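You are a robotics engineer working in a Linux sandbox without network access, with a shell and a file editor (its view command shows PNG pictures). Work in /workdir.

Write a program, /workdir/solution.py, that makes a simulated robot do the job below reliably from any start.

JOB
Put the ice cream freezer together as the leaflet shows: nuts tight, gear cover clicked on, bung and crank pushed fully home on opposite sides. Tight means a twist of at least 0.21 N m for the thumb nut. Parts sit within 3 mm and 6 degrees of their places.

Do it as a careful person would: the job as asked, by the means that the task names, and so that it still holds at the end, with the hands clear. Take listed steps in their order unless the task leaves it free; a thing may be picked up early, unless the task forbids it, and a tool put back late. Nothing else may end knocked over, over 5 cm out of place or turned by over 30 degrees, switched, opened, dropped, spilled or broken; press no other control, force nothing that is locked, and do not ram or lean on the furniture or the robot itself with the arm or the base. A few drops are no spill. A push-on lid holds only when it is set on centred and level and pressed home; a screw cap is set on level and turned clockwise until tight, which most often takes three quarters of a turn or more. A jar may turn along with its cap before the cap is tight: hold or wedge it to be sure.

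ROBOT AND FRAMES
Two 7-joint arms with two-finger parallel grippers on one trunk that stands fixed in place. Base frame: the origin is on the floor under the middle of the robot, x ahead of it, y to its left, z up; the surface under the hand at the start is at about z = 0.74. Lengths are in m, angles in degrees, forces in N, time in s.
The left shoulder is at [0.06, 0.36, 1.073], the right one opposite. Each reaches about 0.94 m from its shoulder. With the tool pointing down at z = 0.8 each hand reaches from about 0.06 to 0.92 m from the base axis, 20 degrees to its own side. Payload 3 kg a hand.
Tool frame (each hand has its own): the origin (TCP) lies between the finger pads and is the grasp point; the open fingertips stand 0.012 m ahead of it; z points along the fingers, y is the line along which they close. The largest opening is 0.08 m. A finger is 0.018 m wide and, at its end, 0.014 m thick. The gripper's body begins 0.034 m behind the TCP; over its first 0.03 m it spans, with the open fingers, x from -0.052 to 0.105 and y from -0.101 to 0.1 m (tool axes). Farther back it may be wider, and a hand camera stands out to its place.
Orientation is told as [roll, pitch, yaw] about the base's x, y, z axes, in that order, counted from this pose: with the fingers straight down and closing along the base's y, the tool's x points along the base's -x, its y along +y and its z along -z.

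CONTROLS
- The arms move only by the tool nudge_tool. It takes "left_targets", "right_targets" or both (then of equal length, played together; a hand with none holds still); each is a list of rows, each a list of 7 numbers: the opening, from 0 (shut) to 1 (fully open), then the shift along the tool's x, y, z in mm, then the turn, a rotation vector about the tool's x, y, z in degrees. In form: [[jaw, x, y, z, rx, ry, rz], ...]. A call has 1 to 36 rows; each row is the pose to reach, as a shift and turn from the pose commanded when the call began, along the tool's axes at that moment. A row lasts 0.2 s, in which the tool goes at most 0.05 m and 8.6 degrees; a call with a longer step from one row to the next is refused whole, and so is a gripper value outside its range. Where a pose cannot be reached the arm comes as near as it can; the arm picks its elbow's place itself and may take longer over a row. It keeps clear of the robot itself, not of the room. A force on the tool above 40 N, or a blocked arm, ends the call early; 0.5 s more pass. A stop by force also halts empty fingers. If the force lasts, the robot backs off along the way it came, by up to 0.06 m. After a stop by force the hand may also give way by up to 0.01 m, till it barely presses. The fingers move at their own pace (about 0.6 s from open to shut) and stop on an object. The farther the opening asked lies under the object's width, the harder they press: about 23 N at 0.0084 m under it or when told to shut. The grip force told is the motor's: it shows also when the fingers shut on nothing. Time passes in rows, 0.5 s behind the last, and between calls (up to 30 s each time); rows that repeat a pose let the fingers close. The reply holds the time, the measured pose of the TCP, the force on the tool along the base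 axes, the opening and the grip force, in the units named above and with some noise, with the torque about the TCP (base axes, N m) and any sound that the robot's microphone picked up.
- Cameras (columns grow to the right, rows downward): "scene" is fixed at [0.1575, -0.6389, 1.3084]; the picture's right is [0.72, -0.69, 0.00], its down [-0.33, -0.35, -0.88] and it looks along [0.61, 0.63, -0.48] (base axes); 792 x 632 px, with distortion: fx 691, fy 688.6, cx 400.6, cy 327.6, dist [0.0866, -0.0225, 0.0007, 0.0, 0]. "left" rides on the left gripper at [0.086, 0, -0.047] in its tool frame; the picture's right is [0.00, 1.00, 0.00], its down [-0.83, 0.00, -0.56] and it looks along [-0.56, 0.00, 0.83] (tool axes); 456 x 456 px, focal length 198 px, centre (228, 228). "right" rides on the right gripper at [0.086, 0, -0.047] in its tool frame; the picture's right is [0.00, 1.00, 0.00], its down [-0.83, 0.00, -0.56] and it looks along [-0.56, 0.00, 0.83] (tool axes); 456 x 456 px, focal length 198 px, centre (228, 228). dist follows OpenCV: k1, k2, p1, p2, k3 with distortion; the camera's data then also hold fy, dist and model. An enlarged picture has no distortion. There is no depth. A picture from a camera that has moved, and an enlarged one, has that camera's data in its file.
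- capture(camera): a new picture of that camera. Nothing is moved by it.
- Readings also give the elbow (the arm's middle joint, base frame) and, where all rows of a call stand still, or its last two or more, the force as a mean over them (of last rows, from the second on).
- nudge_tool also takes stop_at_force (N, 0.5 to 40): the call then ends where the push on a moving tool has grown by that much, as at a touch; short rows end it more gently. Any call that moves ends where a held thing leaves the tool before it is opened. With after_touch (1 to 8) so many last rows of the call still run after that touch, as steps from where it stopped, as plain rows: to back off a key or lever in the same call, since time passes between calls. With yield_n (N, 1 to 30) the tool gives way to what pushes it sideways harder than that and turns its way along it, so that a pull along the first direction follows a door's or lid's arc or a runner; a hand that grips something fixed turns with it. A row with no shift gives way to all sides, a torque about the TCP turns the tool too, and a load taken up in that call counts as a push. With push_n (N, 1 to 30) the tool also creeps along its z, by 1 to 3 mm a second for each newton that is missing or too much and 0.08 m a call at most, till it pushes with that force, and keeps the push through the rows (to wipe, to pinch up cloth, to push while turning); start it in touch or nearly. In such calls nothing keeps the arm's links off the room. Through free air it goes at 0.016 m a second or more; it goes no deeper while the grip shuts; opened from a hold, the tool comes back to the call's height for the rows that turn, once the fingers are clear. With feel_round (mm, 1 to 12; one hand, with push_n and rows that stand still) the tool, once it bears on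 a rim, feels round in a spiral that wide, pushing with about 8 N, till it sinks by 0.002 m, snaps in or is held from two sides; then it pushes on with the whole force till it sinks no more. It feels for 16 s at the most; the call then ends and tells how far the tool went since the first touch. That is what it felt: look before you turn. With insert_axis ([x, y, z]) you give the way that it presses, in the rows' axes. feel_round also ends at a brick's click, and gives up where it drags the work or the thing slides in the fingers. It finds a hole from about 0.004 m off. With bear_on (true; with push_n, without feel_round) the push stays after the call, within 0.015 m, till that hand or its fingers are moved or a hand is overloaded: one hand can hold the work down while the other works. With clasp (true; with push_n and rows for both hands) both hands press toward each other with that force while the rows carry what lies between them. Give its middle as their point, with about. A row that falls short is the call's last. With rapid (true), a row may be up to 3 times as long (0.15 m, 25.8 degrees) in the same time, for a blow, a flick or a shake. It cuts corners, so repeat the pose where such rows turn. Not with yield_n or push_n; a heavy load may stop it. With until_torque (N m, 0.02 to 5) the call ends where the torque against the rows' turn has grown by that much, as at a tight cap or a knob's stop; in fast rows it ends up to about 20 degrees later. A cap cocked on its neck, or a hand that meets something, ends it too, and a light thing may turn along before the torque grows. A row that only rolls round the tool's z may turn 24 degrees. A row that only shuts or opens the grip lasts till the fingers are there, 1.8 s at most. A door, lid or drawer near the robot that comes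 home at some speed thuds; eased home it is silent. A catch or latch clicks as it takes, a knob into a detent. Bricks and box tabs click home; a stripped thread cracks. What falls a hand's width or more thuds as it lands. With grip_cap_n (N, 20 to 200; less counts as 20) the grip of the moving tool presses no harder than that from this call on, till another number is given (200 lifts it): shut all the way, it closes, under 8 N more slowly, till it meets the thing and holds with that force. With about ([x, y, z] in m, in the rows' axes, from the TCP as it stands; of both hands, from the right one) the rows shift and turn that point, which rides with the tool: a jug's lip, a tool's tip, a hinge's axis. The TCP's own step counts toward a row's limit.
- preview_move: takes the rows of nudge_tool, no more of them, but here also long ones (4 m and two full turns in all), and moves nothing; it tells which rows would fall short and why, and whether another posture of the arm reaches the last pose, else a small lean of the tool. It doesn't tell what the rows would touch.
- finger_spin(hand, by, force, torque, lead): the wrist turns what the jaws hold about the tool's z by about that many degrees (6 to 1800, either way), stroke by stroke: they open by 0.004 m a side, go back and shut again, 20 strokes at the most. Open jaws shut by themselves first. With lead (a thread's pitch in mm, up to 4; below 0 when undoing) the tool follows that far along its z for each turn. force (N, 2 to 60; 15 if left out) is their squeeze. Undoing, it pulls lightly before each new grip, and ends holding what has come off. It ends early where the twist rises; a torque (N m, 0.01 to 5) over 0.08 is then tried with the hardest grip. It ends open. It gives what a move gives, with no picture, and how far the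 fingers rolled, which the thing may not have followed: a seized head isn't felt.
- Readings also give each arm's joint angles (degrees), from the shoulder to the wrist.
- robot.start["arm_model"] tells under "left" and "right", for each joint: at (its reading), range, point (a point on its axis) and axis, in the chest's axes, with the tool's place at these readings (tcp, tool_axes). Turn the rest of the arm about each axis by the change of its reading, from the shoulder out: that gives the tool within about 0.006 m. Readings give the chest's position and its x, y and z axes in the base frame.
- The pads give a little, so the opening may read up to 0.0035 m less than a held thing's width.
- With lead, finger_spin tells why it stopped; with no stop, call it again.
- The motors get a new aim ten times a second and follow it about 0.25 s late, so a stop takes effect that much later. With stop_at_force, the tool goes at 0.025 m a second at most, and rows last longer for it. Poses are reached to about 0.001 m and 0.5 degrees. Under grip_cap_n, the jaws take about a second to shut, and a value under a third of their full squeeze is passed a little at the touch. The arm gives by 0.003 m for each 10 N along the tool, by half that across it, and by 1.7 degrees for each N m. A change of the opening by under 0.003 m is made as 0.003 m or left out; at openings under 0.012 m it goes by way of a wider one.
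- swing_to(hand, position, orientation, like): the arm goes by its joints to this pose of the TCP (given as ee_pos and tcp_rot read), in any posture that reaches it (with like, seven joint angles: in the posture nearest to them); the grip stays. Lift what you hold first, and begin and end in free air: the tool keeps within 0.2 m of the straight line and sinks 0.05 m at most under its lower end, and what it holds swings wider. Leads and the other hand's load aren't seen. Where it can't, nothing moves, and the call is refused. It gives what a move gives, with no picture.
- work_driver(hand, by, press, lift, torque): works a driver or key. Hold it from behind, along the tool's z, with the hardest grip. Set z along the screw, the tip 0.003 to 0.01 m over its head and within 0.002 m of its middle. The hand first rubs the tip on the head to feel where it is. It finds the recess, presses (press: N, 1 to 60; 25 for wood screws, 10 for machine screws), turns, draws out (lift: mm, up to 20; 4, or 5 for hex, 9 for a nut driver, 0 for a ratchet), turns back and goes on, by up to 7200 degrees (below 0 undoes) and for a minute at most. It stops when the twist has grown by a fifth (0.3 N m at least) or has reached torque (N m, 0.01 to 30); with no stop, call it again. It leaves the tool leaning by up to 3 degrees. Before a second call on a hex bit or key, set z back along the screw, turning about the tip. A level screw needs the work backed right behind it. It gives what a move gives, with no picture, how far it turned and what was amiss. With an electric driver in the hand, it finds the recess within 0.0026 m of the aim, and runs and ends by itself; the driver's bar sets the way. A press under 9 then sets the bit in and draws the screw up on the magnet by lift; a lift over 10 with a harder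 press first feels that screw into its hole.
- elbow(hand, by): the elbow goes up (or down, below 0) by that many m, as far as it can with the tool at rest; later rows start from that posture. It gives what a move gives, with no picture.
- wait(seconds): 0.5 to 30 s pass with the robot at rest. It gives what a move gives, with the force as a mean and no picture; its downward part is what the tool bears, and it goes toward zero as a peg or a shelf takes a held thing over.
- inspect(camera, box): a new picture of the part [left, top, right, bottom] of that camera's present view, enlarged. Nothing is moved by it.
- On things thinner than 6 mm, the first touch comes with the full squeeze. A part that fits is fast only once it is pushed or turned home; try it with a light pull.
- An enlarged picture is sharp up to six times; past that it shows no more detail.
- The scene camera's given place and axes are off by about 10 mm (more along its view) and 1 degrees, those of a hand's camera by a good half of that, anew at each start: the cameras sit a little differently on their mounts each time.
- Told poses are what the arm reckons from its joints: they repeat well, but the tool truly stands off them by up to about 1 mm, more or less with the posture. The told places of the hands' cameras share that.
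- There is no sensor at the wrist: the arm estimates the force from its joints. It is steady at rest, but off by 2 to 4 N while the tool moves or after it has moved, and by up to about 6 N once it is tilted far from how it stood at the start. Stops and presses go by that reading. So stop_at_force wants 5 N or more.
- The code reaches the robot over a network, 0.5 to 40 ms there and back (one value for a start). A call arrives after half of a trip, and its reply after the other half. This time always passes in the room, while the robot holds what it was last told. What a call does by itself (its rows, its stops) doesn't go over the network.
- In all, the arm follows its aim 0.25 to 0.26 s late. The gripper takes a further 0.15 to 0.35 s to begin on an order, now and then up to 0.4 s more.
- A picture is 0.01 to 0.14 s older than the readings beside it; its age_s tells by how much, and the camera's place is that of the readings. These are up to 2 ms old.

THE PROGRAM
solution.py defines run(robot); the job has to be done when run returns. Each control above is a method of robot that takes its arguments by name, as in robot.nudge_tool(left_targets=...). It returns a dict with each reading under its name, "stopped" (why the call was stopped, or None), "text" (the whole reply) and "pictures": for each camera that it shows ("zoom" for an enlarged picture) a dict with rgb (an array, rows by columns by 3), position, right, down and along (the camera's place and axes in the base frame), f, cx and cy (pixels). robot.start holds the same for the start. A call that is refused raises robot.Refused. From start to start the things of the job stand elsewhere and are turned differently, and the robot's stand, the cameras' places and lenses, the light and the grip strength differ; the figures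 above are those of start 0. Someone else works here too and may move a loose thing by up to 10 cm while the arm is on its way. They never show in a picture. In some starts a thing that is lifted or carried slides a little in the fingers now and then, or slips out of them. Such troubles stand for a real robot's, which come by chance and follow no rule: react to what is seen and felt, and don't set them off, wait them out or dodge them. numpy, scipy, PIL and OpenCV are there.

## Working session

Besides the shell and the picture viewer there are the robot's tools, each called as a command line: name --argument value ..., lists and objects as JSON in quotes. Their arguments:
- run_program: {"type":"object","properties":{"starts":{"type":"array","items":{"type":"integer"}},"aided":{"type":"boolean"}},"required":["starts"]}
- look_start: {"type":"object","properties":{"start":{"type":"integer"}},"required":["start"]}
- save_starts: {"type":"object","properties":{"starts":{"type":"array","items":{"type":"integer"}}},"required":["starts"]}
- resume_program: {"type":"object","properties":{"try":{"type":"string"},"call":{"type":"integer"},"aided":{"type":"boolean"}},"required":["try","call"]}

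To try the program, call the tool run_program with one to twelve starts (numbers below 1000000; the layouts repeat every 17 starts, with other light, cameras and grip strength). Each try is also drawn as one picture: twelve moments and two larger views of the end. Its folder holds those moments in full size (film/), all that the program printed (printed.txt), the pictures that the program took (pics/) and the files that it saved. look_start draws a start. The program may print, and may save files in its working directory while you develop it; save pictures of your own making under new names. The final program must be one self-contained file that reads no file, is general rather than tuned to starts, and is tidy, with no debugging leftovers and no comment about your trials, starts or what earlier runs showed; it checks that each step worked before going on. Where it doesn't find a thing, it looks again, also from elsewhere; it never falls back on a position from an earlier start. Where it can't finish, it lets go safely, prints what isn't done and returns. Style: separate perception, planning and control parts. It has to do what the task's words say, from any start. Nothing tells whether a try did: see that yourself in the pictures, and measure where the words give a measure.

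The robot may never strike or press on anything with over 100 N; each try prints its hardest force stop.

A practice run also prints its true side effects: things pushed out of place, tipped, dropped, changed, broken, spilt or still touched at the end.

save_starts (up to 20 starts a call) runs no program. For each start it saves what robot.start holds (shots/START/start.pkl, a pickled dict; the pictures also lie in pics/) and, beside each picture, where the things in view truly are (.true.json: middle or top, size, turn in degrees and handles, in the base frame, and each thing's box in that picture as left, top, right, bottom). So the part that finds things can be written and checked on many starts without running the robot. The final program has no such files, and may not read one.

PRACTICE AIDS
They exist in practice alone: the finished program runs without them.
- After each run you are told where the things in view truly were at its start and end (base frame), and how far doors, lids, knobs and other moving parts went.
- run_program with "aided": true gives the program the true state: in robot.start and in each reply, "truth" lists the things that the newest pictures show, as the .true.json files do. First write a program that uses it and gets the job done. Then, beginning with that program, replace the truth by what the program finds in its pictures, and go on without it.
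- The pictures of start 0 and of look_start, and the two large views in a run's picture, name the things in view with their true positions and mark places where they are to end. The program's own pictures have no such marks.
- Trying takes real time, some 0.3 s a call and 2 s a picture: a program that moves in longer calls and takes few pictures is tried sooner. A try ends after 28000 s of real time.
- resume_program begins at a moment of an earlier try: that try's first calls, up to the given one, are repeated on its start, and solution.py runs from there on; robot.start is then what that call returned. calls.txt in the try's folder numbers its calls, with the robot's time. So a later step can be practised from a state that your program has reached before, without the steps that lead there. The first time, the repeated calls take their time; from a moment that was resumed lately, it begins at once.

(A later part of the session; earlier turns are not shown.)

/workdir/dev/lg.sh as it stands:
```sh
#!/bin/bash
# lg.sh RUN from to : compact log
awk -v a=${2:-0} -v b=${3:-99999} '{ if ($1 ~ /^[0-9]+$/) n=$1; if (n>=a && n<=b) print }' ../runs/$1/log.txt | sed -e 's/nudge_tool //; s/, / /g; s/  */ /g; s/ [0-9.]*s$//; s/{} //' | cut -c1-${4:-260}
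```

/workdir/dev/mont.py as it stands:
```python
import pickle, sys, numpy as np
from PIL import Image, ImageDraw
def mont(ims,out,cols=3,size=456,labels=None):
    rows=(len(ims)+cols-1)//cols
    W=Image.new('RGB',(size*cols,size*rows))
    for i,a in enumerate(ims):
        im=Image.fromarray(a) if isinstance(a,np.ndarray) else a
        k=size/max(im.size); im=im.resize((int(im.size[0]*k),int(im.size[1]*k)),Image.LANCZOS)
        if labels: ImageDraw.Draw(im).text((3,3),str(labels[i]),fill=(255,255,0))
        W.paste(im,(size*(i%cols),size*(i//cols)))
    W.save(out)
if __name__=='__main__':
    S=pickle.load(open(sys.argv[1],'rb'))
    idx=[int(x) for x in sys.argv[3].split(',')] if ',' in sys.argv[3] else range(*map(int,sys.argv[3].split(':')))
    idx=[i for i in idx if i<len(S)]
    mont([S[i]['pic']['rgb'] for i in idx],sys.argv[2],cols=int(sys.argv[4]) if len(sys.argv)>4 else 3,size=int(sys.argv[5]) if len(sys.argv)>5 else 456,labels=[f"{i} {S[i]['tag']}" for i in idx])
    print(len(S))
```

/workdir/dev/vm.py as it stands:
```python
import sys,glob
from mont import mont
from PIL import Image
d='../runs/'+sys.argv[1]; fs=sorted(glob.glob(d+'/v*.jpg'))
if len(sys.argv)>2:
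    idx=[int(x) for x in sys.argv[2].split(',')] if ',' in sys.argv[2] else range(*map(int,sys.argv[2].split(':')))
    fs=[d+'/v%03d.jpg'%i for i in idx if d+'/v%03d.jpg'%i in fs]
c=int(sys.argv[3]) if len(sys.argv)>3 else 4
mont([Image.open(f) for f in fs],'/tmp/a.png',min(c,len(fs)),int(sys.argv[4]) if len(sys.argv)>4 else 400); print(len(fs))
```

```bash
cd /workdir/dev; ./lg.sh 027_start1 0 999 190 | grep -v 'right [0-9] \[0.0 0.0 0.0 0.0 0.0 0.0 7.0\]\|left [0-9] \[0.0 0.0 0.0 0.0 0.0 0.0 7.0\]' | head -150
```

```text
## [325] replay off by [0.1 0.9]
326 right 7 [0.4 0.0 0.0 -0.0 0.0 0.0 -106.4] -> [0.7471 -0.0158 0.9399] [0.0 0.2 31.0] F [-0.6 0.6 0.5] M [0.03 -0.1 -0.13] gap 0.0359 0.1
# agree first nut [0.94 0.94] [747.5 -17.5 928. ] rot [ 0.1 -0.1 -132.5] v1
## [327] nut True [ 0.7 104.9 187.2] rot [-0. 0. -0.] 35.2
328 right 10 [0.4 0.0 0.0 -0.0 0.0 0.0 -180.0] -> [0.7469 -0.0157 0.9399] [0.1 -0.1 -148.4] F [-0.6 -0.6 -1.6] M [0.04 -0.11 -0.13] gap 0.0359 0.0
# agree first nut [0.94 0.95] [747. -17.1 928.1] rot [ 0.1 -0.1 -132.5] v2
## [329] nut True [ 0.7 104.2 187.3] rot [-0. 0. 0.] -135.1
330 right 1 [0.4 -0.5 1.5 -0.6 0.1 0.1 0.0] -> [0.7471 -0.0173 0.9403] [0.0 0.0 -148.9] F [-1.6 -0.3 -1.4] M [0.03 -0.22 -0.02] gap 0.0359 0.1
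331 right 3 [0.4 0.0 0.0 -0.0 0.0 0.0 -15.3] -> [0.7475 -0.0177 0.9406] [0.1 0.0 -133.5] F [-1.0 -1.3 0.6] M [0.13 -0.14 -0.01] gap 0.0359 0.0
332 right 3 [0.0 0.0 0.0 0.0 0.0 0.0 15.0] -> [0.7471 -0.0172 0.9404] [0.0 0.0 -148.8] F [-2.0 0.4 -0.8] M [0.04 -0.2 0.0] gap 0.0266 39.0
333 right 14 [0.0 0.0 0.0 0.8 0.0 0.0 285.0] {'until_torque': 0.28} -> [0.7476 -0.0172 0.9404] [0.0 0.0 171.9] F [-1.7 -0.5 -0.4] M [0.13 -0.39 -0.12] gap 0.0274 38.7 stopped in row 6 (right
## [333] stroke -97.9 0.0274 -0.12 38.7
## [342] twists [ 0.12 0.01 -0.19 -0.09 0.39 0.44 0.26 0.28 0.14]
343 right 2 [0.5 0.0 0.0 0.0 0.0 0.0 0.0] -> [0.7471 -0.0169 0.9403] [0.0 -0.1 108.9] F [-1.9 -0.8 0.4] M [0.11 -0.28 -0.03] gap 0.0403 0.2
# agree first nut [0.96 0.95] [747.2 -18.4 928.1] rot [ 0.1 -0.1 -132.5] v3
## [344] nut True [ 1.6 105.3 187.3] rot [-0. 0. 0.] -38.0
## [344] TRUTH wooden freezer tub [0.67 0.051 0.839] -133.0 0 [0.74 0.939]
## [344] TRUTH thumb nut0 [0.55 0.17 0.747] -5.0 0 [0.74 0.755]
## [344] TRUTH thumb nut1 [0.747 -0.018 0.935] 22.0 0 [0.928 0.943]
345 right 2 [0.5 -0.0 0.0 -15.0 0.0 0.0 0.0] -> [0.7472 -0.0168 0.9547] [0.1 -0.1 108.9] F [-1.3 -0.5 -1.3] M [0.04 -0.18 -0.05] gap 0.0403 0.1
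346 right 3 [0.5 -0.1 0.1 -45.0 0.0 0.0 0.0] -> [0.7475 -0.0167 1.0003] [0.0 -0.1 108.9] F [-0.8 -0.2 -1.0] M [-0.03 -0.05 -0.05] gap 0.0403 0.1
# agree frame [0.88 0.88] [670.8 52.1 918.9] rot [ 0.2 -0.3 -133.6] v4
## [348] review frame True [ 1. -0.6 178.5] rot [ 0.2 -0.1 -0.4] tub [671.6 52.1 740.4] rot [ 0. -0.2 -133.2]
## [348] TRUTH wooden freezer tub [0.67 0.051 0.839] -133.0 0 [0.74 0.939]
## [348] TRUTH gear frame [0.647 0.028 0.933] -133.0 0 [0.918 0.949]
## [348] checkpoint nut1
349 right 21 [0.5 351.0 466.4 -120.3 -3.6 4.2 83.8] -> [0.4171 -0.498 1.1205] [-0.2 5.0 24.7] F [-0.9 0.3 0.4] M [0.09 -0.13 0.04] gap 0.0403 0.0
350 left 16 [0.6 -281.4 -243.3 271.5 36.7 17.4 -109.9] -> [0.5489 0.1706 0.8256] [0.1 31.8 90.2] F [-0.5 1.0 -0.4] M [-0.06 -0.02 0.05] gap 0.0485 0.1
# agree second nut [0.96 0.96] [549.8 169.7 740. ] rot [ 0. -0. -0.] v6
352 left 2 [0.6 -17.5 -0.9 29.9 -0.0 0.2 0.2] -> [0.5495 0.1688 0.7916] [-0.3 32.3 89.7] F [1.1 -0.5 0.1] M [0.05 0.17 -0.08] gap 0.0485 0.1
353 left 2 [0.6 -15.5 -0.1 22.8 -0.1 -0.3 -0.3] {'stop_at_force': 10} -> [0.5497 0.1698 0.7642] [0.1 31.9 89.9] F [0.1 0.5 1.1] M [-0.02 0.11 0.12] gap 0.0485 0.0
354 left 1 [0.6 -4.3 -0.1 7.0 0.2 0.1 -0.1] {'stop_at_force': 10} -> [0.5501 0.1696 0.7561] [0.0 31.9 89.9] F [1.3 0.9 2.0] M [-0.02 0.19 -0.01] gap 0.0485 0.0
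355 left 2 [0.0 0.0 0.0 0.0 0.0 0.0 0.0] -> [0.55 0.1697 0.756] [0.1 31.9 89.9] F [1.2 1.0 2.0] M [-0.03 0.2 -0.01] gap 0.027 38.9
356 left 3 [0.0 5.3 0.0 -8.5 0.0 0.0 0.0] -> [0.5497 0.17 0.7655] [0.1 31.9 89.9] F [1.1 0.7 -1.0] M [-0.14 0.1 -0.01] gap 0.027 39.0
357 left 3 [0.0 13.2 0.0 -21.2 0.0 0.0 0.0] -> [0.55 0.1698 0.7907] [0.1 31.8 89.9] F [-0.9 0.6 -2.9] M [-0.26 0.06 -0.03] gap 0.027 39.3
# agree second nut [0.96 0.93] held [-8.4 0.4 13.4] rot [-148.3 0.1 -90.3] v7
359 left 2 [0.0 -30.8 -0.3 -7.4 0.1 -0.1 0.2] -> [0.5507 0.1995 0.7808] [0.1 31.9 89.9] F [1.4 -0.8 -1.2] M [0.1 0.15 -0.06] gap 0.027 38.7
360 left 2 [0.0 -13.8 0.3 21.5 0.1 -0.2 0.2] {'stop_at_force': 8} -> [0.5506 0.2011 0.7559] [-0.4 31.6 89.7] F [-0.7 1.3 1.0] M [-0.05 -0.09 0.11] gap 0.027 39.0 stopped in row 2 (left hand)
361 left 2 [0.6 0.0 0.0 0.0 0.0 0.0 0.0] -> [0.5495 0.2005 0.756] [-0.4 31.6 89.7] F [-0.3 1.5 0.9] M [-0.11 0.0 0.1] gap 0.0481 0.0
362 left 2 [0.6 7.9 -0.1 -12.8 0.0 0.0 0.0] -> [0.5497 0.1999 0.7706] [-0.3 31.6 89.7] F [1.0 0.3 -1.5] M [-0.04 0.09 -0.07] gap 0.0481 0.0
363 left 3 [0.6 23.6 -0.2 -38.3 0.0 0.0 0.0] -> [0.5499 0.2004 0.8152] [-0.4 31.6 89.7] F [0.4 1.3 -1.2] M [-0.22 0.01 0.0] gap 0.0481 0.0
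# agree second nut [0.96 0.96] [549.2 200.7 740. ] rot [ 0. -0. -0.] v8
365 left 28 [0.6 4.1 0.6 -7.2 -37.1 -15.0 130.6] -> [0.5493 0.2 0.8244] [-0.4 0.1 -45.2] F [-0.9 -0.5 0.6] M [0.15 0.04 0.04] gap 0.0481 0.1
# agree second nut [0.96 0.93] [550. 195.8 740. ] rot [ 0. 0. -0.] v9
367 left 2 [0.6 -3.5 -2.2 35.9 -0.4 -0.1 -0.2] -> [0.5505 0.1966 0.7888] [0.2 -0.1 -44.7] F [0.1 0.4 -0.1] M [-0.08 0.03 0.03] gap 0.0481 0.0
368 left 2 [0.6 -0.1 -1.0 27.3 0.2 0.1 0.3] {'stop_at_force': 10} -> [0.5496 0.1959 0.7612] [0.1 0.0 -45.2] F [0.2 -1.2 0.7] M [0.17 0.0 0.07] gap 0.0481 0.0
369 left 1 [0.6 -0.3 0.2 7.7 0.1 0.0 -0.2] {'stop_at_force': 10} -> [0.5501 0.1954 0.7527] [0.1 0.0 -45.2] F [1.2 -0.8 -0.2] M [0.08 0.09 0.08] gap 0.0481 0.0
370 left 2 [0.0 0.0 0.0 0.0 0.0 0.0 0.0] -> [0.55 0.1958 0.7529] [0.1 0.0 -45.2] F [0.2 0.2 0.4] M [-0.02 -0.04 0.08] gap 0.0 30.4
371 left 2 [0.6 0.0 0.0 0.0 0.0 0.0 0.0] -> [0.55 0.1958 0.7529] [0.1 0.0 -45.2] F [0.2 0.3 0.4] M [-0.04 -0.03 0.08] gap 0.0477 0.1
372 left 2 [0.6 0.0 0.0 -15.0 0.0 0.0 0.0] -> [0.5499 0.1955 0.7683] [0.1 0.0 -45.2] F [1.0 0.1 0.2] M [0.05 0.05 0.09] gap 0.0477 0.1
373 left 3 [0.6 0.0 0.1 -45.0 0.0 0.0 0.0] -> [0.5504 0.1959 0.8129] [0.1 0.0 -45.2] F [-0.7 -0.1 -0.8] M [0.11 -0.05 0.16] gap 0.0477 0.0
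374 left 16 [0.6 -131.1 24.8 -307.1 7.9 7.9 -89.9] -> [0.6614 0.1207 1.12] [0.2 10.1 45.4] F [0.5 -0.2 -0.3] M [-0.04 0.11 -0.02] gap 0.0477 0.0
376 left 15 [0.6 -124.7 127.0 -21.8 -10.0 -6.6 115.0] -> [0.66 0.3003 1.1192] [0.2 -0.3 -70.2] F [1.2 -1.1 0.4] M [0.04 0.17 0.05] gap 0.0477 0.0
# agree second nut [0.91 0.88] [554.1 121.3 740. ] rot [ 0. -0. -0.] v10
378 left 11 [0.6 269.2 -158.2 -2.8 2.0 5.1 -45.2] -> [0.4192 0.4995 1.1212] [-0.1 5.3 -24.8] F [2.5 -0.3 0.4] M [0.05 0.32 0.03] gap 0.0477 0.0
379 right 24 [0.6 -407.7 506.9 258.2 5.0 -24.0 39.7] -> [0.5537 0.1213 0.8248] [-0.1 -19.9 -15.3] F [-0.7 -1.5 -0.5] M [0.17 -0.05 -0.13] gap 0.0481 0.2
# agree second nut [0.96 0.95] [553. 121.3 740. ] rot [ 0. 0. -0.] v12
381 right 2 [0.6 12.1 -0.1 31.6 -0.2 -0.1 -0.3] -> [0.554 0.1216 0.7932] [0.1 -19.9 -14.6] F [-1.1 -0.4 1.2] M [0.01 -0.05 -0.06] gap 0.0481 0.1
382 right 2 [0.6 10.8 -0.6 27.2 0.2 -0.1 0.4] {'stop_at_force': 10} -> [0.5527 0.1211 0.7632] [-0.3 -20.2 -15.1] F [-0.5 -0.6 -0.2] M [0.11 -0.07 0.0] gap 0.0481 0.1
383 right 1 [0.6 2.2 0.3 6.8 -0.3 0.2 -0.1] {'stop_at_force': 10} -> [0.5526 0.1221 0.7557] [0.4 -20.1 -14.8] F [0.6 0.6 0.8] M [0.0 -0.03 0.08] gap 0.0481 0.0
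384 right 2 [0.0 0.0 0.0 0.0 0.0 0.0 0.0] -> [0.5532 0.1213 0.7554] [0.4 -20.1 -14.8] F [-0.1 0.4 1.1] M [0.02 0.05 0.05] gap 0.0266 38.5
385 right 3 [0.0 -3.4 0.1 -9.4 0.0 0.0 0.0] -> [0.5529 0.1214 0.7665] [0.4 -20.1 -14.8] F [-0.4 -0.3 -0.9] M [0.13 -0.13 -0.15] gap 0.0266 39.0
386 right 3 [0.0 -8.6 0.2 -23.5 0.0 0.0 0.0] -> [0.5528 0.1213 0.7907] [0.3 -20.1 -14.8] F [0.5 -0.5 -1.5] M [0.15 0.06 0.03] gap 0.0266 38.4
# agree second nut [0.96 0.94] held [ 4.7 -0.9 14.5] rot [-174.9 -19.7 164.7] v13
388 right 4 [0.0 25.6 76.2 2.2 0.0 -0.2 -0.3] -> [0.5497 0.2014 0.7809] [0.4 -20.1 -14.8] F [-1.3 -0.9 0.6] M [0.13 -0.1 -0.05] gap 0.0266 37.4
389 right 2 [0.0 9.0 -0.6 24.6 0.1 -0.2 -0.3] {'stop_at_force': 8} -> [0.5496 0.2008 0.7555] [0.1 -20.5 -14.3] F [0.5 1.4 2.9] M [-0.02 0.03 -0.05] gap 0.0266 38.8
390 right 2 [0.6 0.0 0.0 0.0 0.0 0.0 0.0] -> [0.5495 0.2008 0.7545] [0.1 -20.5 -14.3] F [0.0 -0.4 0.0] M [0.11 0.0 0.04] gap 0.0474 0.1
391 right 2 [0.6 -5.3 0.0 -14.1 0.0 0.0 0.0] -> [0.55 0.2002 0.7696] [0.1 -20.5 -14.3] F [-1.2 -0.5 -0.3] M [0.16 -0.2 -0.1] gap 0.0474 0.1
392 right 3 [0.6 -15.8 0.1 -42.2 0.0 0.0 0.0] -> [0.5501 0.1999 0.8142] [0.1 -20.5 -14.2] F [-0.9 0.2 -0.9] M [-0.01 -0.21 -0.1] gap 0.0474 0.0
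# agree second nut [0.96 0.95] [549.8 200.1 740. ] rot [ 0. 0. -0.] v14
394 right 30 [0.6 -149.8 -710.0 -271.7 -5.2 24.5 -39.1] -> [0.4185 -0.4986 1.1222] [0.0 5.1 24.6] F [-0.6 -0.5 0.5] M [0.1 -0.06 -0.01] gap 0.0474 0.0
395 left 16 [0.6 -272.0 -215.9 274.0 -1.1 -5.4 20.0] -> [0.5517 0.1995 0.824] [0.1 0.0 -45.0] F [-1.2 -0.3 -1.2] M [0.08 -0.13 0.14] gap 0.0477 0.0
# agree second nut [0.96 0.93] [551.4 199.9 740. ] rot [-0. -0. -0.] v15
397 left 2 [0.6 0.5 0.0 35.5 0.1 -0.0 0.0] -> [0.5509 0.2 0.7889] [0.1 -0.1 -44.9] F [-0.4 1.2 -1.1] M [-0.07 0.0 0.03] gap 0.0477 0.1
398 left 2 [0.6 -0.4 0.3 27.4 0.1 0.1 0.1] {'stop_at_force': 10} -> [0.5524 0.2 0.7613] [0.1 -0.1 -44.9] F [-0.5 -0.3 0.0] M [0.09 -0.05 0.07] gap 0.0477 0.0
399 left 1 [0.6 0.6 -0.8 7.8 0.1 0.1 0.1] {'stop_at_force': 10} -> [0.5511 0.1996 0.7537] [0.1 -0.1 -44.9] F [1.2 1.2 -0.2] M [-0.11 0.18 0.08] gap 0.0477 0.1
400 left 2 [0.0 0.0 0.0 0.0 0.0 0.0 0.0] -> [0.551 0.1996 0.7537] [0.1 -0.1 -44.9] F [1.2 1.4 -0.2] M [-0.11 0.18 0.08] gap 0.0274 39.0
401 left 3 [0.0 -0.0 0.0 -10.0 0.0 0.0 0.0] -> [0.5512 0.1996 0.7637] [0.1 -0.1 -44.9] F [1.2 0.2 -1.3] M [-0.03 0.12 -0.1] gap 0.0274 39.1
402 left 3 [0.0 -0.0 0.0 -25.0 0.0 0.0 0.0] -> [0.5507 0.2002 0.7887] [0.1 -0.1 -44.9] F [0.1 -0.5 -1.6] M [0.13 0.09 -0.02] gap 0.0274 39.4
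# agree second nut [0.96 0.95] held [-0.2 -0.3 13.3] rot [179.8 -0.3 135.1] v16
404 left 10 [0.0 -86.2 -21.5 -187.8 -0.1 0.1 -1.8] -> [0.5969 0.1239 0.977] [0.0 -0.2 -43.6] F [-1.1 0.6 0.2] M [-0.08 -0.1 0.0] gap 0.0274 38.6
# agree tub [0.48 0.77] [671.8 55. 740.4] rot [ 0.5 0.1 -133.1] v17
# agree second nut [0.98 0.98] held [ 0.3 -0.4 13.6] rot [179.8 -0.4 135.1] v19
407 left 1 [0.0 3.8 0.6 0.9 -0.5 -0.4 -0.6] -> [0.5948 0.1272 0.9761] [0.4 -0.1 -43.0] F [-0.1 -0.5 -0.1] M [0.06 -0.07 -0.01] gap 0.0274 38.3
408 left 2 [0.0 0.0 -0.4 15.0 -0.1 -0.5 -0.0] -> [0.5945 0.1271 0.9606] [0.7 -1.0 -42.8] F [0.6 0.5 -0.2] M [-0.13 0.14 0.08] gap 0.0274 38.7
# agree tub [0.66 0.75] [670. 56.3 740.7] rot [ -0.1 0.2 -133.9] v21
# agree second nut [0.97 0.98] held [ 0.1 -0.6 13.2] rot [179.9 -0.5 135.1] v23
411 left 1 [0.0 0.0 1.3 -1.4 0.1 0.8 1.0] -> [0.5956 0.1283 0.9619] [0.7 -0.1 -43.7] F [2.1 -1.4 -1.1] M [0.13 0.23 -0.03] gap 0.0274 38.6
412 left 22 [0.0 0.1 -0.6 21.8 0.1 -0.1 0.1] {'stop_at_force': 7} -> [0.5958 0.1278 0.9524] [0.7 -0.1 -43.6] F [1.7 -0.1 1.6] M [-0.01 0.14 -0.06] gap 0.0274 38.8 stopped in row 13 (left han
## [412] lower second nut -0.002 [ 0.5 -0.2 10.3] rot [ 0.1 -0. 0.2] True [ 1.7 -0.1 1.6]
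413 left 5 [0.4 0.0 0.0 0.0 0.0 0.0 57.3] -> [0.5954 0.1273 0.9527] [0.4 0.1 -101.5] F [0.8 0.4 0.3] M [0.02 0.09 0.02] gap 0.0363 0.0
# agree second nut [0.53 0.66] [594.2 127.8 939. ] rot [ 0.3 -0.1 1.3] v25
## [414] nut True [ 0.5 -104.6 198.1] rot [ 0.1 -0. 135.2] 29.400000000000006
415 left 10 [0.4 0.0 0.0 -0.0 0.0 0.0 -180.0] -> [0.5948 0.1278 0.9529] [-0.4 -0.5 79.4] F [1.5 0.5 -0.8] M [0.0 0.13 -0.04] gap 0.0363 0.0 heard: thud thud
# agree second nut [0.15 0.49] [591.7 128.5 941.5] rot [ 0.3 -0.1 1.3] v26
## [416] nut False [ 1.7 -106.9 200.6] rot [ 0.1 -0. 135.2] -147.5
417 left 1 [0.4 0.0 1.9 0.1 -0.4 0.5 0.0] -> [0.5934 0.1286 0.9523] [0.2 0.1 79.0] F [0.7 0.0 -0.8] M [0.04 -0.06 -0.02] gap 0.0363 0.1
418 left 3 [0.4 0.0 0.0 -0.0 0.0 0.0 -3.7] -> [0.5935 0.1286 0.9525] [0.2 0.1 82.4] F [0.9 -0.1 -0.2] M [0.1 0.08 -0.09] gap 0.0363 0.0
419 left 3 [0.0 0.0 0.0 0.0 0.0 0.0 15.0] -> [0.5935 0.1286 0.9524] [0.2 0.2 67.6] F [0.4 0.7 1.2] M [-0.05 0.03 0.0] gap 0.0 28.1
420 left 14 [0.0 0.0 0.0 0.8 0.0 0.0 285.0] {'until_torque': 0.28} -> [0.5935 0.128 0.9513] [0.2 0.0 142.2] F [1.9 -0.1 0.0] M [0.03 0.27 -0.01] gap 0.0 28.3
## [420] stroke 142.0 0.0 -0.009191053688058134 28.3
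421 left 15 [0.4 0.0 0.0 -0.0 0.0 0.0 -292.0] -> [0.5931 0.1283 0.9511] [0.3 0.1 75.0] F [0.1 0.0 -0.7] M [-0.11 0.09 0.04] gap 0.0359 0.1
422 left 3 [0.0 0.0 0.0 0.0 0.0 0.0 15.0] -> [0.5931 0.1282 0.9515] [0.2 0.1 59.6] F [1.6 -1.3 1.8] M [0.19 0.16 -0.01] gap 0.0 30.0
423 left 14 [0.0 0.0 0.0 0.8 0.0 0.0 285.0] {'until_torque': 0.28} -> [0.5931 0.1285 0.9514] [0.1 0.4 134.2] F [-2.7 -1.0 2.3] M [0.12 -0.13 0.06] gap 0.0 30.8
## [423] stroke 150.4 0.0 0.05875572293679854 30.8
424 left 15 [0.4 0.0 0.0 -0.0 0.0 0.0 -300.4] -> [0.5936 0.1282 0.9506] [0.3 0.1 75.1] F [1.3 -1.3 -0.1] M [0.21 0.01 0.13] gap 0.0359 0.1
425 left 3 [0.0 0.0 0.0 0.0 0.0 0.0 15.0] -> [0.5938 0.1285 0.9515] [-0.1 0.3 59.8] F [-1.3 0.1 2.1] M [0.07 -0.05 0.06] gap 0.0 30.3
426 left 14 [0.0 0.0 0.0 0.8 0.0 0.0 285.0] {'until_torque': 0.28} -> [0.5933 0.1282 0.9514] [0.0 0.2 134.7] F [-0.4 0.1 3.3] M [0.18 0.08 0.07] gap 0.0 30.7
## [426] stroke 149.7 0.0 0.0697561107625298 30.7
427 left 15 [0.4 0.0 0.0 -0.0 0.0 0.0 -299.7] -> [0.5938 0.128 0.9501] [0.0 0.5 75.0] F [-0.9 0.2 -0.4] M [0.03 -0.04 0.04] gap 0.0359 0.0
428 left 3 [0.0 0.0 0.0 0.0 0.0 0.0 15.0] -> [0.5927 0.129 0.9499] [-0.1 0.5 59.5] F [-1.2 0.1 -1.6] M [0.11 0.06 -0.07] gap 0.0052 39.0
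429 left 14 [0.0 0.0 0.0 0.8 0.0 0.0 285.0] {'until_torque': 0.28} -> [0.5923 0.1302 0.9496] [0.2 0.5 19.8] F [-0.2 -3.1 -1.0] M [0.04 -0.01 0.05] gap 0.0052 39.1 stopped in row 5 (left hand
## [429] stroke -88.5 0.0052 0.05037679432715738 39.1
## [438] twists [-0.02 -0.08 -0.04 0.03 0.16 0.12 0.02 0.12 -0.05]
439 left 8 [0.4 0.0 0.0 -0.0 0.0 0.0 -123.2] -> [0.5922 0.1307 0.9496] [0.3 0.2 80.0] F [0.2 0.2 0.1] M [0.01 0.05 0.09] gap 0.0363 0.0
440 left 3 [0.0 0.0 0.0 0.0 0.0 0.0 15.0] -> [0.5927 0.1305 0.9504] [0.3 0.0 64.6] F [2.9 0.6 0.8] M [-0.16 0.05 -0.02] gap 0.0052 39.2
441 left 14 [0.0 0.0 0.0 0.8 0.0 0.0 285.0] {'until_torque': 0.28} -> [0.5917 0.1304 0.9494] [0.0 -0.3 139.3] F [-0.9 1.5 3.2] M [-0.2 0.17 -0.01] gap 0.0052 38.8
## [441] stroke 144.5 0.0052 -0.011374217536898915 38.8
442 left 15 [0.4 0.0 0.0 -0.0 0.0 0.0 -294.5] -> [0.5921 0.1311 0.9491] [0.2 0.3 74.4] F [0.8 0.9 0.5] M [-0.05 0.15 0.14] gap 0.0363 0.0
443 left 3 [0.0 0.0 0.0 0.0 0.0 0.0 15.0] -> [0.5926 0.1309 0.9492] [0.1 0.3 59.2] F [1.5 -0.7 -0.6] M [0.05 0.14 -0.06] gap 0.0052 39.1
444 left 14 [0.0 0.0 0.0 0.8 0.0 0.0 285.0] {'until_torque': 0.28} -> [0.5916 0.1301 0.9486] [0.1 -0.1 133.8] F [0.5 -2.7 4.2] M [-0.01 0.03 0.08] gap 0.0052 38.9
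## [444] stroke 150.4 0.0052 0.07997352838058341 38.9
445 left 15 [0.4 0.0 0.0 -0.0 0.0 0.0 -300.4] -> [0.5919 0.1311 0.9479] [0.6 0.2 75.0] F [0.5 0.5 -1.0] M [-0.03 0.04 0.02] gap 0.0363 0.1
446 left 3 [0.0 0.0 0.0 0.0 0.0 0.0 15.0] -> [0.5923 0.1309 0.9481] [0.3 0.3 59.8] F [-0.4 0.2 -0.2] M [-0.11 -0.08 0.02] gap 0.0052 38.4
447 left 14 [0.0 0.0 0.0 0.8 0.0 0.0 285.0] {'until_torque': 0.28} -> [0.5913 0.13 0.9478] [0.2 -0.2 134.5] F [0.6 -3.3 3.4] M [0.06 0.04 -0.06] gap 0.0052 38.8
## [447] stroke 149.1 0.0052 -0.059704812043445805 38.8
448 left 15 [0.4 0.0 0.0 -0.0 0.0 0.0 -299.1] -> [0.5921 0.1309 0.9477] [0.5 0.2 74.0] F [0.8 0.3 -1.5] M [-0.03 0.06 -0.09] gap 0.0363 0.0
449 left 3 [0.0 0.0 0.0 0.0 0.0 0.0 15.0] -> [0.5923 0.1306 0.9473] [0.3 0.1 58.7] F [1.3 -0.5 -1.1] M [0.15 0.04 -0.07] gap 0.0052 38.7
450 left 14 [0.0 0.0 0.0 0.8 0.0 0.0 285.0] {'until_torque': 0.28} -> [0.5914 0.1301 0.9471] [0.2 -0.2 133.5] F [-0.8 -2.4 0.5] M [-0.05 -0.01 -0.01] gap 0.0052 39.3
## [450] stroke 149.6 0.0052 -0.010245327091269978 39.3
451 left 15 [0.4 0.0 0.0 -0.0 0.0 0.0 -299.6] -> [0.5917 0.1313 0.9467] [0.1 0.1 73.6] F [0.1 0.1 -2.0] M [0.0 0.11 -0.01] gap 0.0363 0.0
452 left 3 [0.0 0.0 0.0 0.0 0.0 0.0 15.0] -> [0.5922 0.1312 0.9467] [0.1 0.3 58.2] F [2.7 -0.5 -0.8] M [0.06 0.15 0.04] gap 0.0052 38.9
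453 left 14 [0.0 0.0 0.0 0.8 0.0 0.0 285.0] {'until_torque': 0.28} -> [0.5913 0.13 0.9463] [0.3 0.0 133.0] F [-0.2 -3.0 3.3] M [0.05 0.02 -0.03] gap 0.0052 38.9
## [453] stroke 150.4 0.0052 -0.02973670331601267 38.9
454 left 15 [0.4 0.0 0.0 -0.0 0.0 0.0 -300.4] -> [0.5921 0.1308 0.9457] [0.4 0.3 73.9] F [0.5 -1.6 -1.4] M [0.18 0.01 -0.01] gap 0.0363 0.1
455 left 3 [0.0 0.0 0.0 0.0 0.0 0.0 15.0] -> [0.5921 0.131 0.9457] [0.3 0.3 58.6] F [0.1 0.7 -0.1] M [0.01 -0.07 0.06] gap 0.0052 39.6
456 left 14 [0.0 0.0 0.0 0.8 0.0 0.0 285.0] {'until_torque': 0.28} -> [0.5914 0.1301 0.9455] [0.1 -0.2 133.3] F [0.1 -2.4 -0.2] M [0.0 0.09 0.04] gap 0.0052 38.8
## [456] stroke 149.5 0.0052 0.03987878768113352 38.8
457 left 15 [0.4 0.0 0.0 -0.0 0.0 0.0 -299.5] -> [0.592 0.1308 0.9452] [0.4 0.3 73.6] F [1.3 -0.5 -1.4] M [0.01 0.17 0.09] gap 0.0363 0.1
458 left 3 [0.0 0.0 0.0 0.0 0.0 0.0 15.0] -> [0.5918 0.1305 0.9449] [0.2 0.4 58.4] F [-0.5 -0.1 0.2] M [-0.02 -0.07 0.0] gap 0.0052 39.5
459 left 14 [0.0 0.0 0.0 0.8 0.0 0.0 285.0] {'until_torque': 0.28} -> [0.5913 0.1305 0.9447] [0.2 -0.3 133.1] F [-1.2 -1.5 4.4] M [0.14 0.09 -0.07] gap 0.0052 38.9
## [459] stroke 150.2 0.0052 -0.0692703504729425 38.9
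460 left 15 [0.4 0.0 0.0 -0.0 0.0 0.0 -300.2] -> [0.5915 0.131 0.9437] [0.3 0.2 73.8] F [-0.8 0.3 1.3] M [0.03 -0.1 0.03] gap 0.0363 0.1
461 left 3 [0.0 0.0 0.0 0.0 0.0 0.0 15.0] -> [0.5917 0.1308 0.9439] [0.1 0.2 58.4] F [-0.7 -0.9 0.9] M [-0.04 0.07 0.02] gap 0.0052 38.6
462 left 14 [0.0 0.0 0.0 0.8 0.0 0.0 285.0] {'until_torque': 0.28} -> [0.5918 0.1306 0.9438] [0.3 -0.4 133.1] F [0.1 -0.2 2.7] M [-0.07 0.16 0.05] gap 0.0056 39.0
## [462] stroke 149.8 0.0056 0.04915340986408646 39.0
463 left 2 [0.5 0.0 0.0 0.0 0.0 0.0 0.0] -> [0.5918 0.131 0.9435] [0.3 -0.4 133.6] F [0.7 -0.3 -0.8] M [-0.14 0.16 0.04] gap 0.0403 0.0
# agree second nut [0.72 0.47] [591.8 127.7 941.7] rot [ 0.3 -0.1 1.3] v27
## [464] nut True [ 2.2 -106.3 200.8] rot [ 0.1 -0. 135.2] 149.3
## [464] TRUTH wooden freezer tub [0.666 0.058 0.839] -133.0 0 [0.74 0.939]
```

View /workdir/runs/027_start1/film.png

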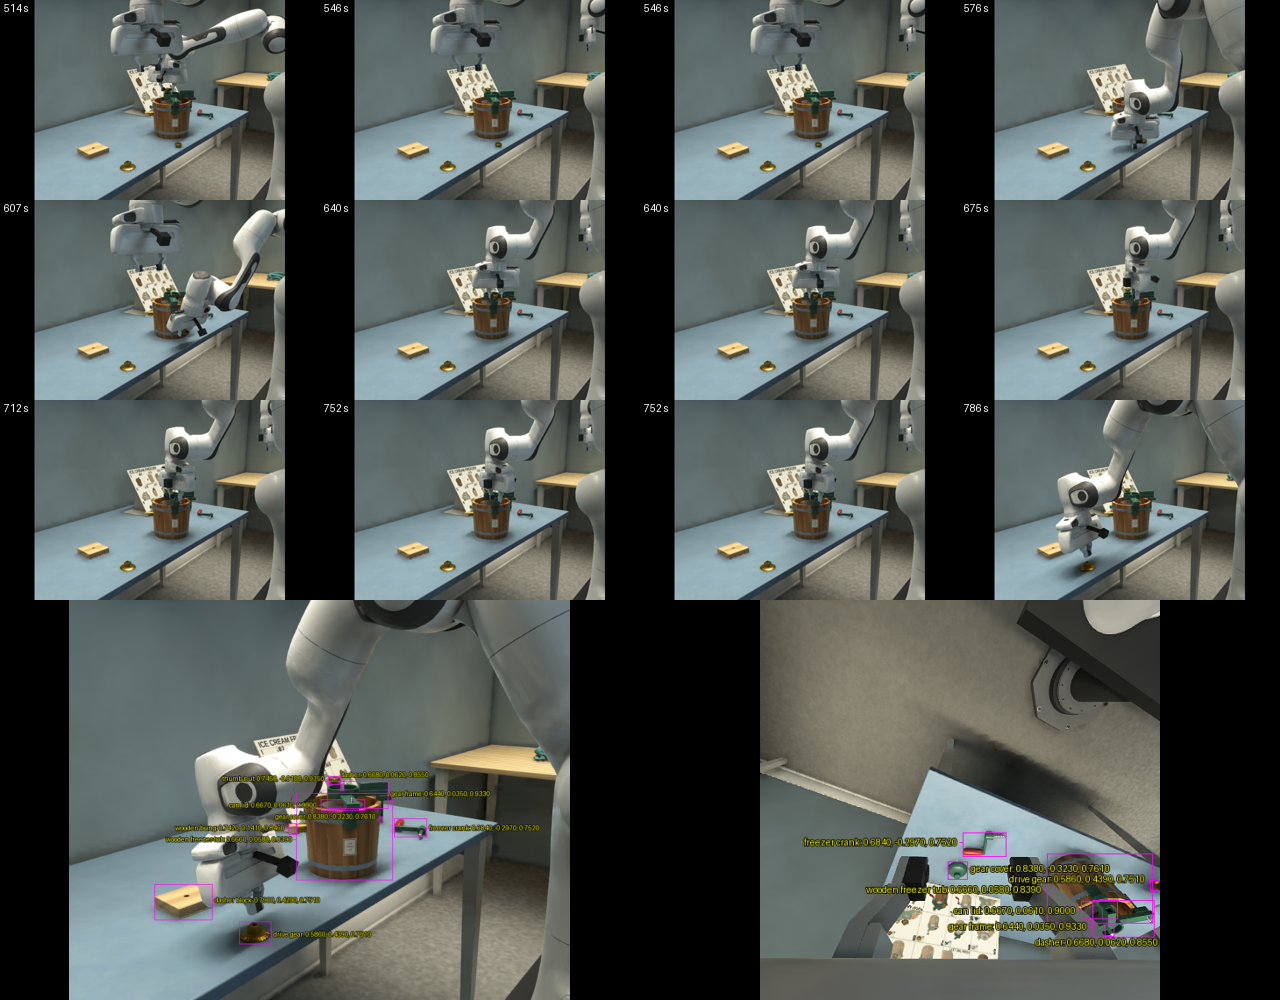

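```bash
cd /workdir/dev; ./lg.sh 027_start1 464 999 190; python3 vm.py 027_start1 17,18,21,22,25,28 3 520
```

```text
465 left 2 [0.5 -0.1 0.1 -15.0 0.0 0.0 0.0] -> [0.5917 0.1307 0.9582] [0.3 -0.3 133.6] F [-0.9 1.0 -2.5] M [-0.21 -0.02 -0.05] gap 0.0403 0.1
466 left 3 [0.5 -0.2 0.2 -45.0 0.0 0.0 0.0] -> [0.5917 0.1311 1.0028] [0.3 -0.4 133.6] F [1.3 -0.3 -0.4] M [0.09 0.15 0.0] gap 0.0403 0.0
## [466] checkpoint nut2
467 left 21 [0.5 -155.3 -143.9 63.4 14.1 2.9 -161.8] -> [0.5894 0.3427 0.94] [0.3 10.2 -64.2] F [0.5 -1.6 1.0] M [0.11 0.04 0.06] gap 0.0363 0.1
468 left 13 [0.5 64.5 37.5 121.5 15.8 4.3 -69.6] -> [0.5866 0.4355 0.8314] [-0.1 15.4 6.8] F [-0.1 -1.8 0.1] M [0.28 0.0 0.11] gap 0.0363 0.1
# agree gear [0.92 0.94] [587.2 435.3 740. ] rot [ 0. -0. 7.8] v28
470 left 2 [0.5 -9.7 -0.2 33.0 0.2 -0.4 -0.9] -> [0.5878 0.4352 0.7974] [-0.2 14.8 7.8] F [0.3 0.5 0.3] M [0.04 0.12 0.04] gap 0.0363 0.1
471 left 2 [0.5 -6.4 0.3 26.6 -0.2 0.2 0.0] {'stop_at_force': 10} -> [0.5867 0.4356 0.7696] [0.2 15.1 7.9] F [1.2 -0.8 1.2] M [0.12 0.11 0.02] gap 0.0363 0.0
472 left 1 [0.5 -2.4 -0.4 7.2 0.2 -0.1 0.1] {'stop_at_force': 10} -> [0.5875 0.4355 0.7625] [0.2 15.0 7.9] F [0.9 -1.2 1.8] M [0.07 0.11 0.06] gap 0.0363 0.0
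473 left 2 [0.0 0.0 0.0 0.0 0.0 0.0 0.0] -> [0.5874 0.4357 0.7625] [-0.3 14.8 7.8] F [1.1 -0.7 0.6] M [-0.03 0.13 0.04] gap 0.0185 38.6
474 left 3 [0.0 2.6 -0.1 -9.7 0.0 0.0 0.0] -> [0.5872 0.4356 0.7726] [-0.2 14.8 7.8] F [1.5 -0.6 -0.8] M [0.01 0.13 -0.09] gap 0.0185 39.2
475 left 3 [0.0 6.4 -0.1 -24.2 0.0 0.0 0.0] -> [0.5872 0.4353 0.7973] [-0.2 14.8 7.8] F [0.6 -0.4 -2.4] M [0.09 0.19 0.05] gap 0.0 27.9 stopped in row 3 (left hand): the held thing left the 
# agree gear [0.26 0.71] held [-6.1 0.9 21.8] rot [-179.2 15. 179.5] v29
## [476] Traceback (most recent call last):
 File "solution.py" line 1930 in run
 try: experiment(JOB)
 ~~~~~~~~~~^^^^^
 File "solution.py" line 1944 in experiment
 j.fit_gear()
 ~~~~~~~~~~^^
 File "solution.py" line 1819 in fit_gear
 hand grasp yaw = self.fetch(gear turned + np.arange(4) * 90)
 ~~~~~~~~~~^^^^^^^^^^^^^^^^^^^^^^^^^^^^^^^^^^
 File "solution.py" line 1612 in fetch
 hand grasp goal = self.pick_up(thing choose)
 ~~~~~~~~~~~~^^^^^^^^^^^^^^^
 File "solution.py" line 1485 in pick_up
 hand grasp _ = choice = choose()
 ~~~~~~^^
 File "solution.py" line 1609 in choose
 self.set_aside(thing self.work_area())
 ~~~~~~~~~~~~~~^^^^^^^^^^^^^^^^^^^^^^^^^
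 File "solution.py" line 1524 in set_aside
 hand grasp goal = self.pick_up(thing choose)
 ~~~~~~~~~~~~^^^^^^^^^^^^^^^
 File "solution.py" line 1489 in pick_up
 self.check_load(hand)
 ~~~~~~~~~~~~~~~^^^^^^
 File "solution.py" line 1480 in check_load
 raise Trouble(f"the {thing.name} is not in the hand")
<run_path>.Trouble: the gear is not in the hand

## [476] real s 366
6
```

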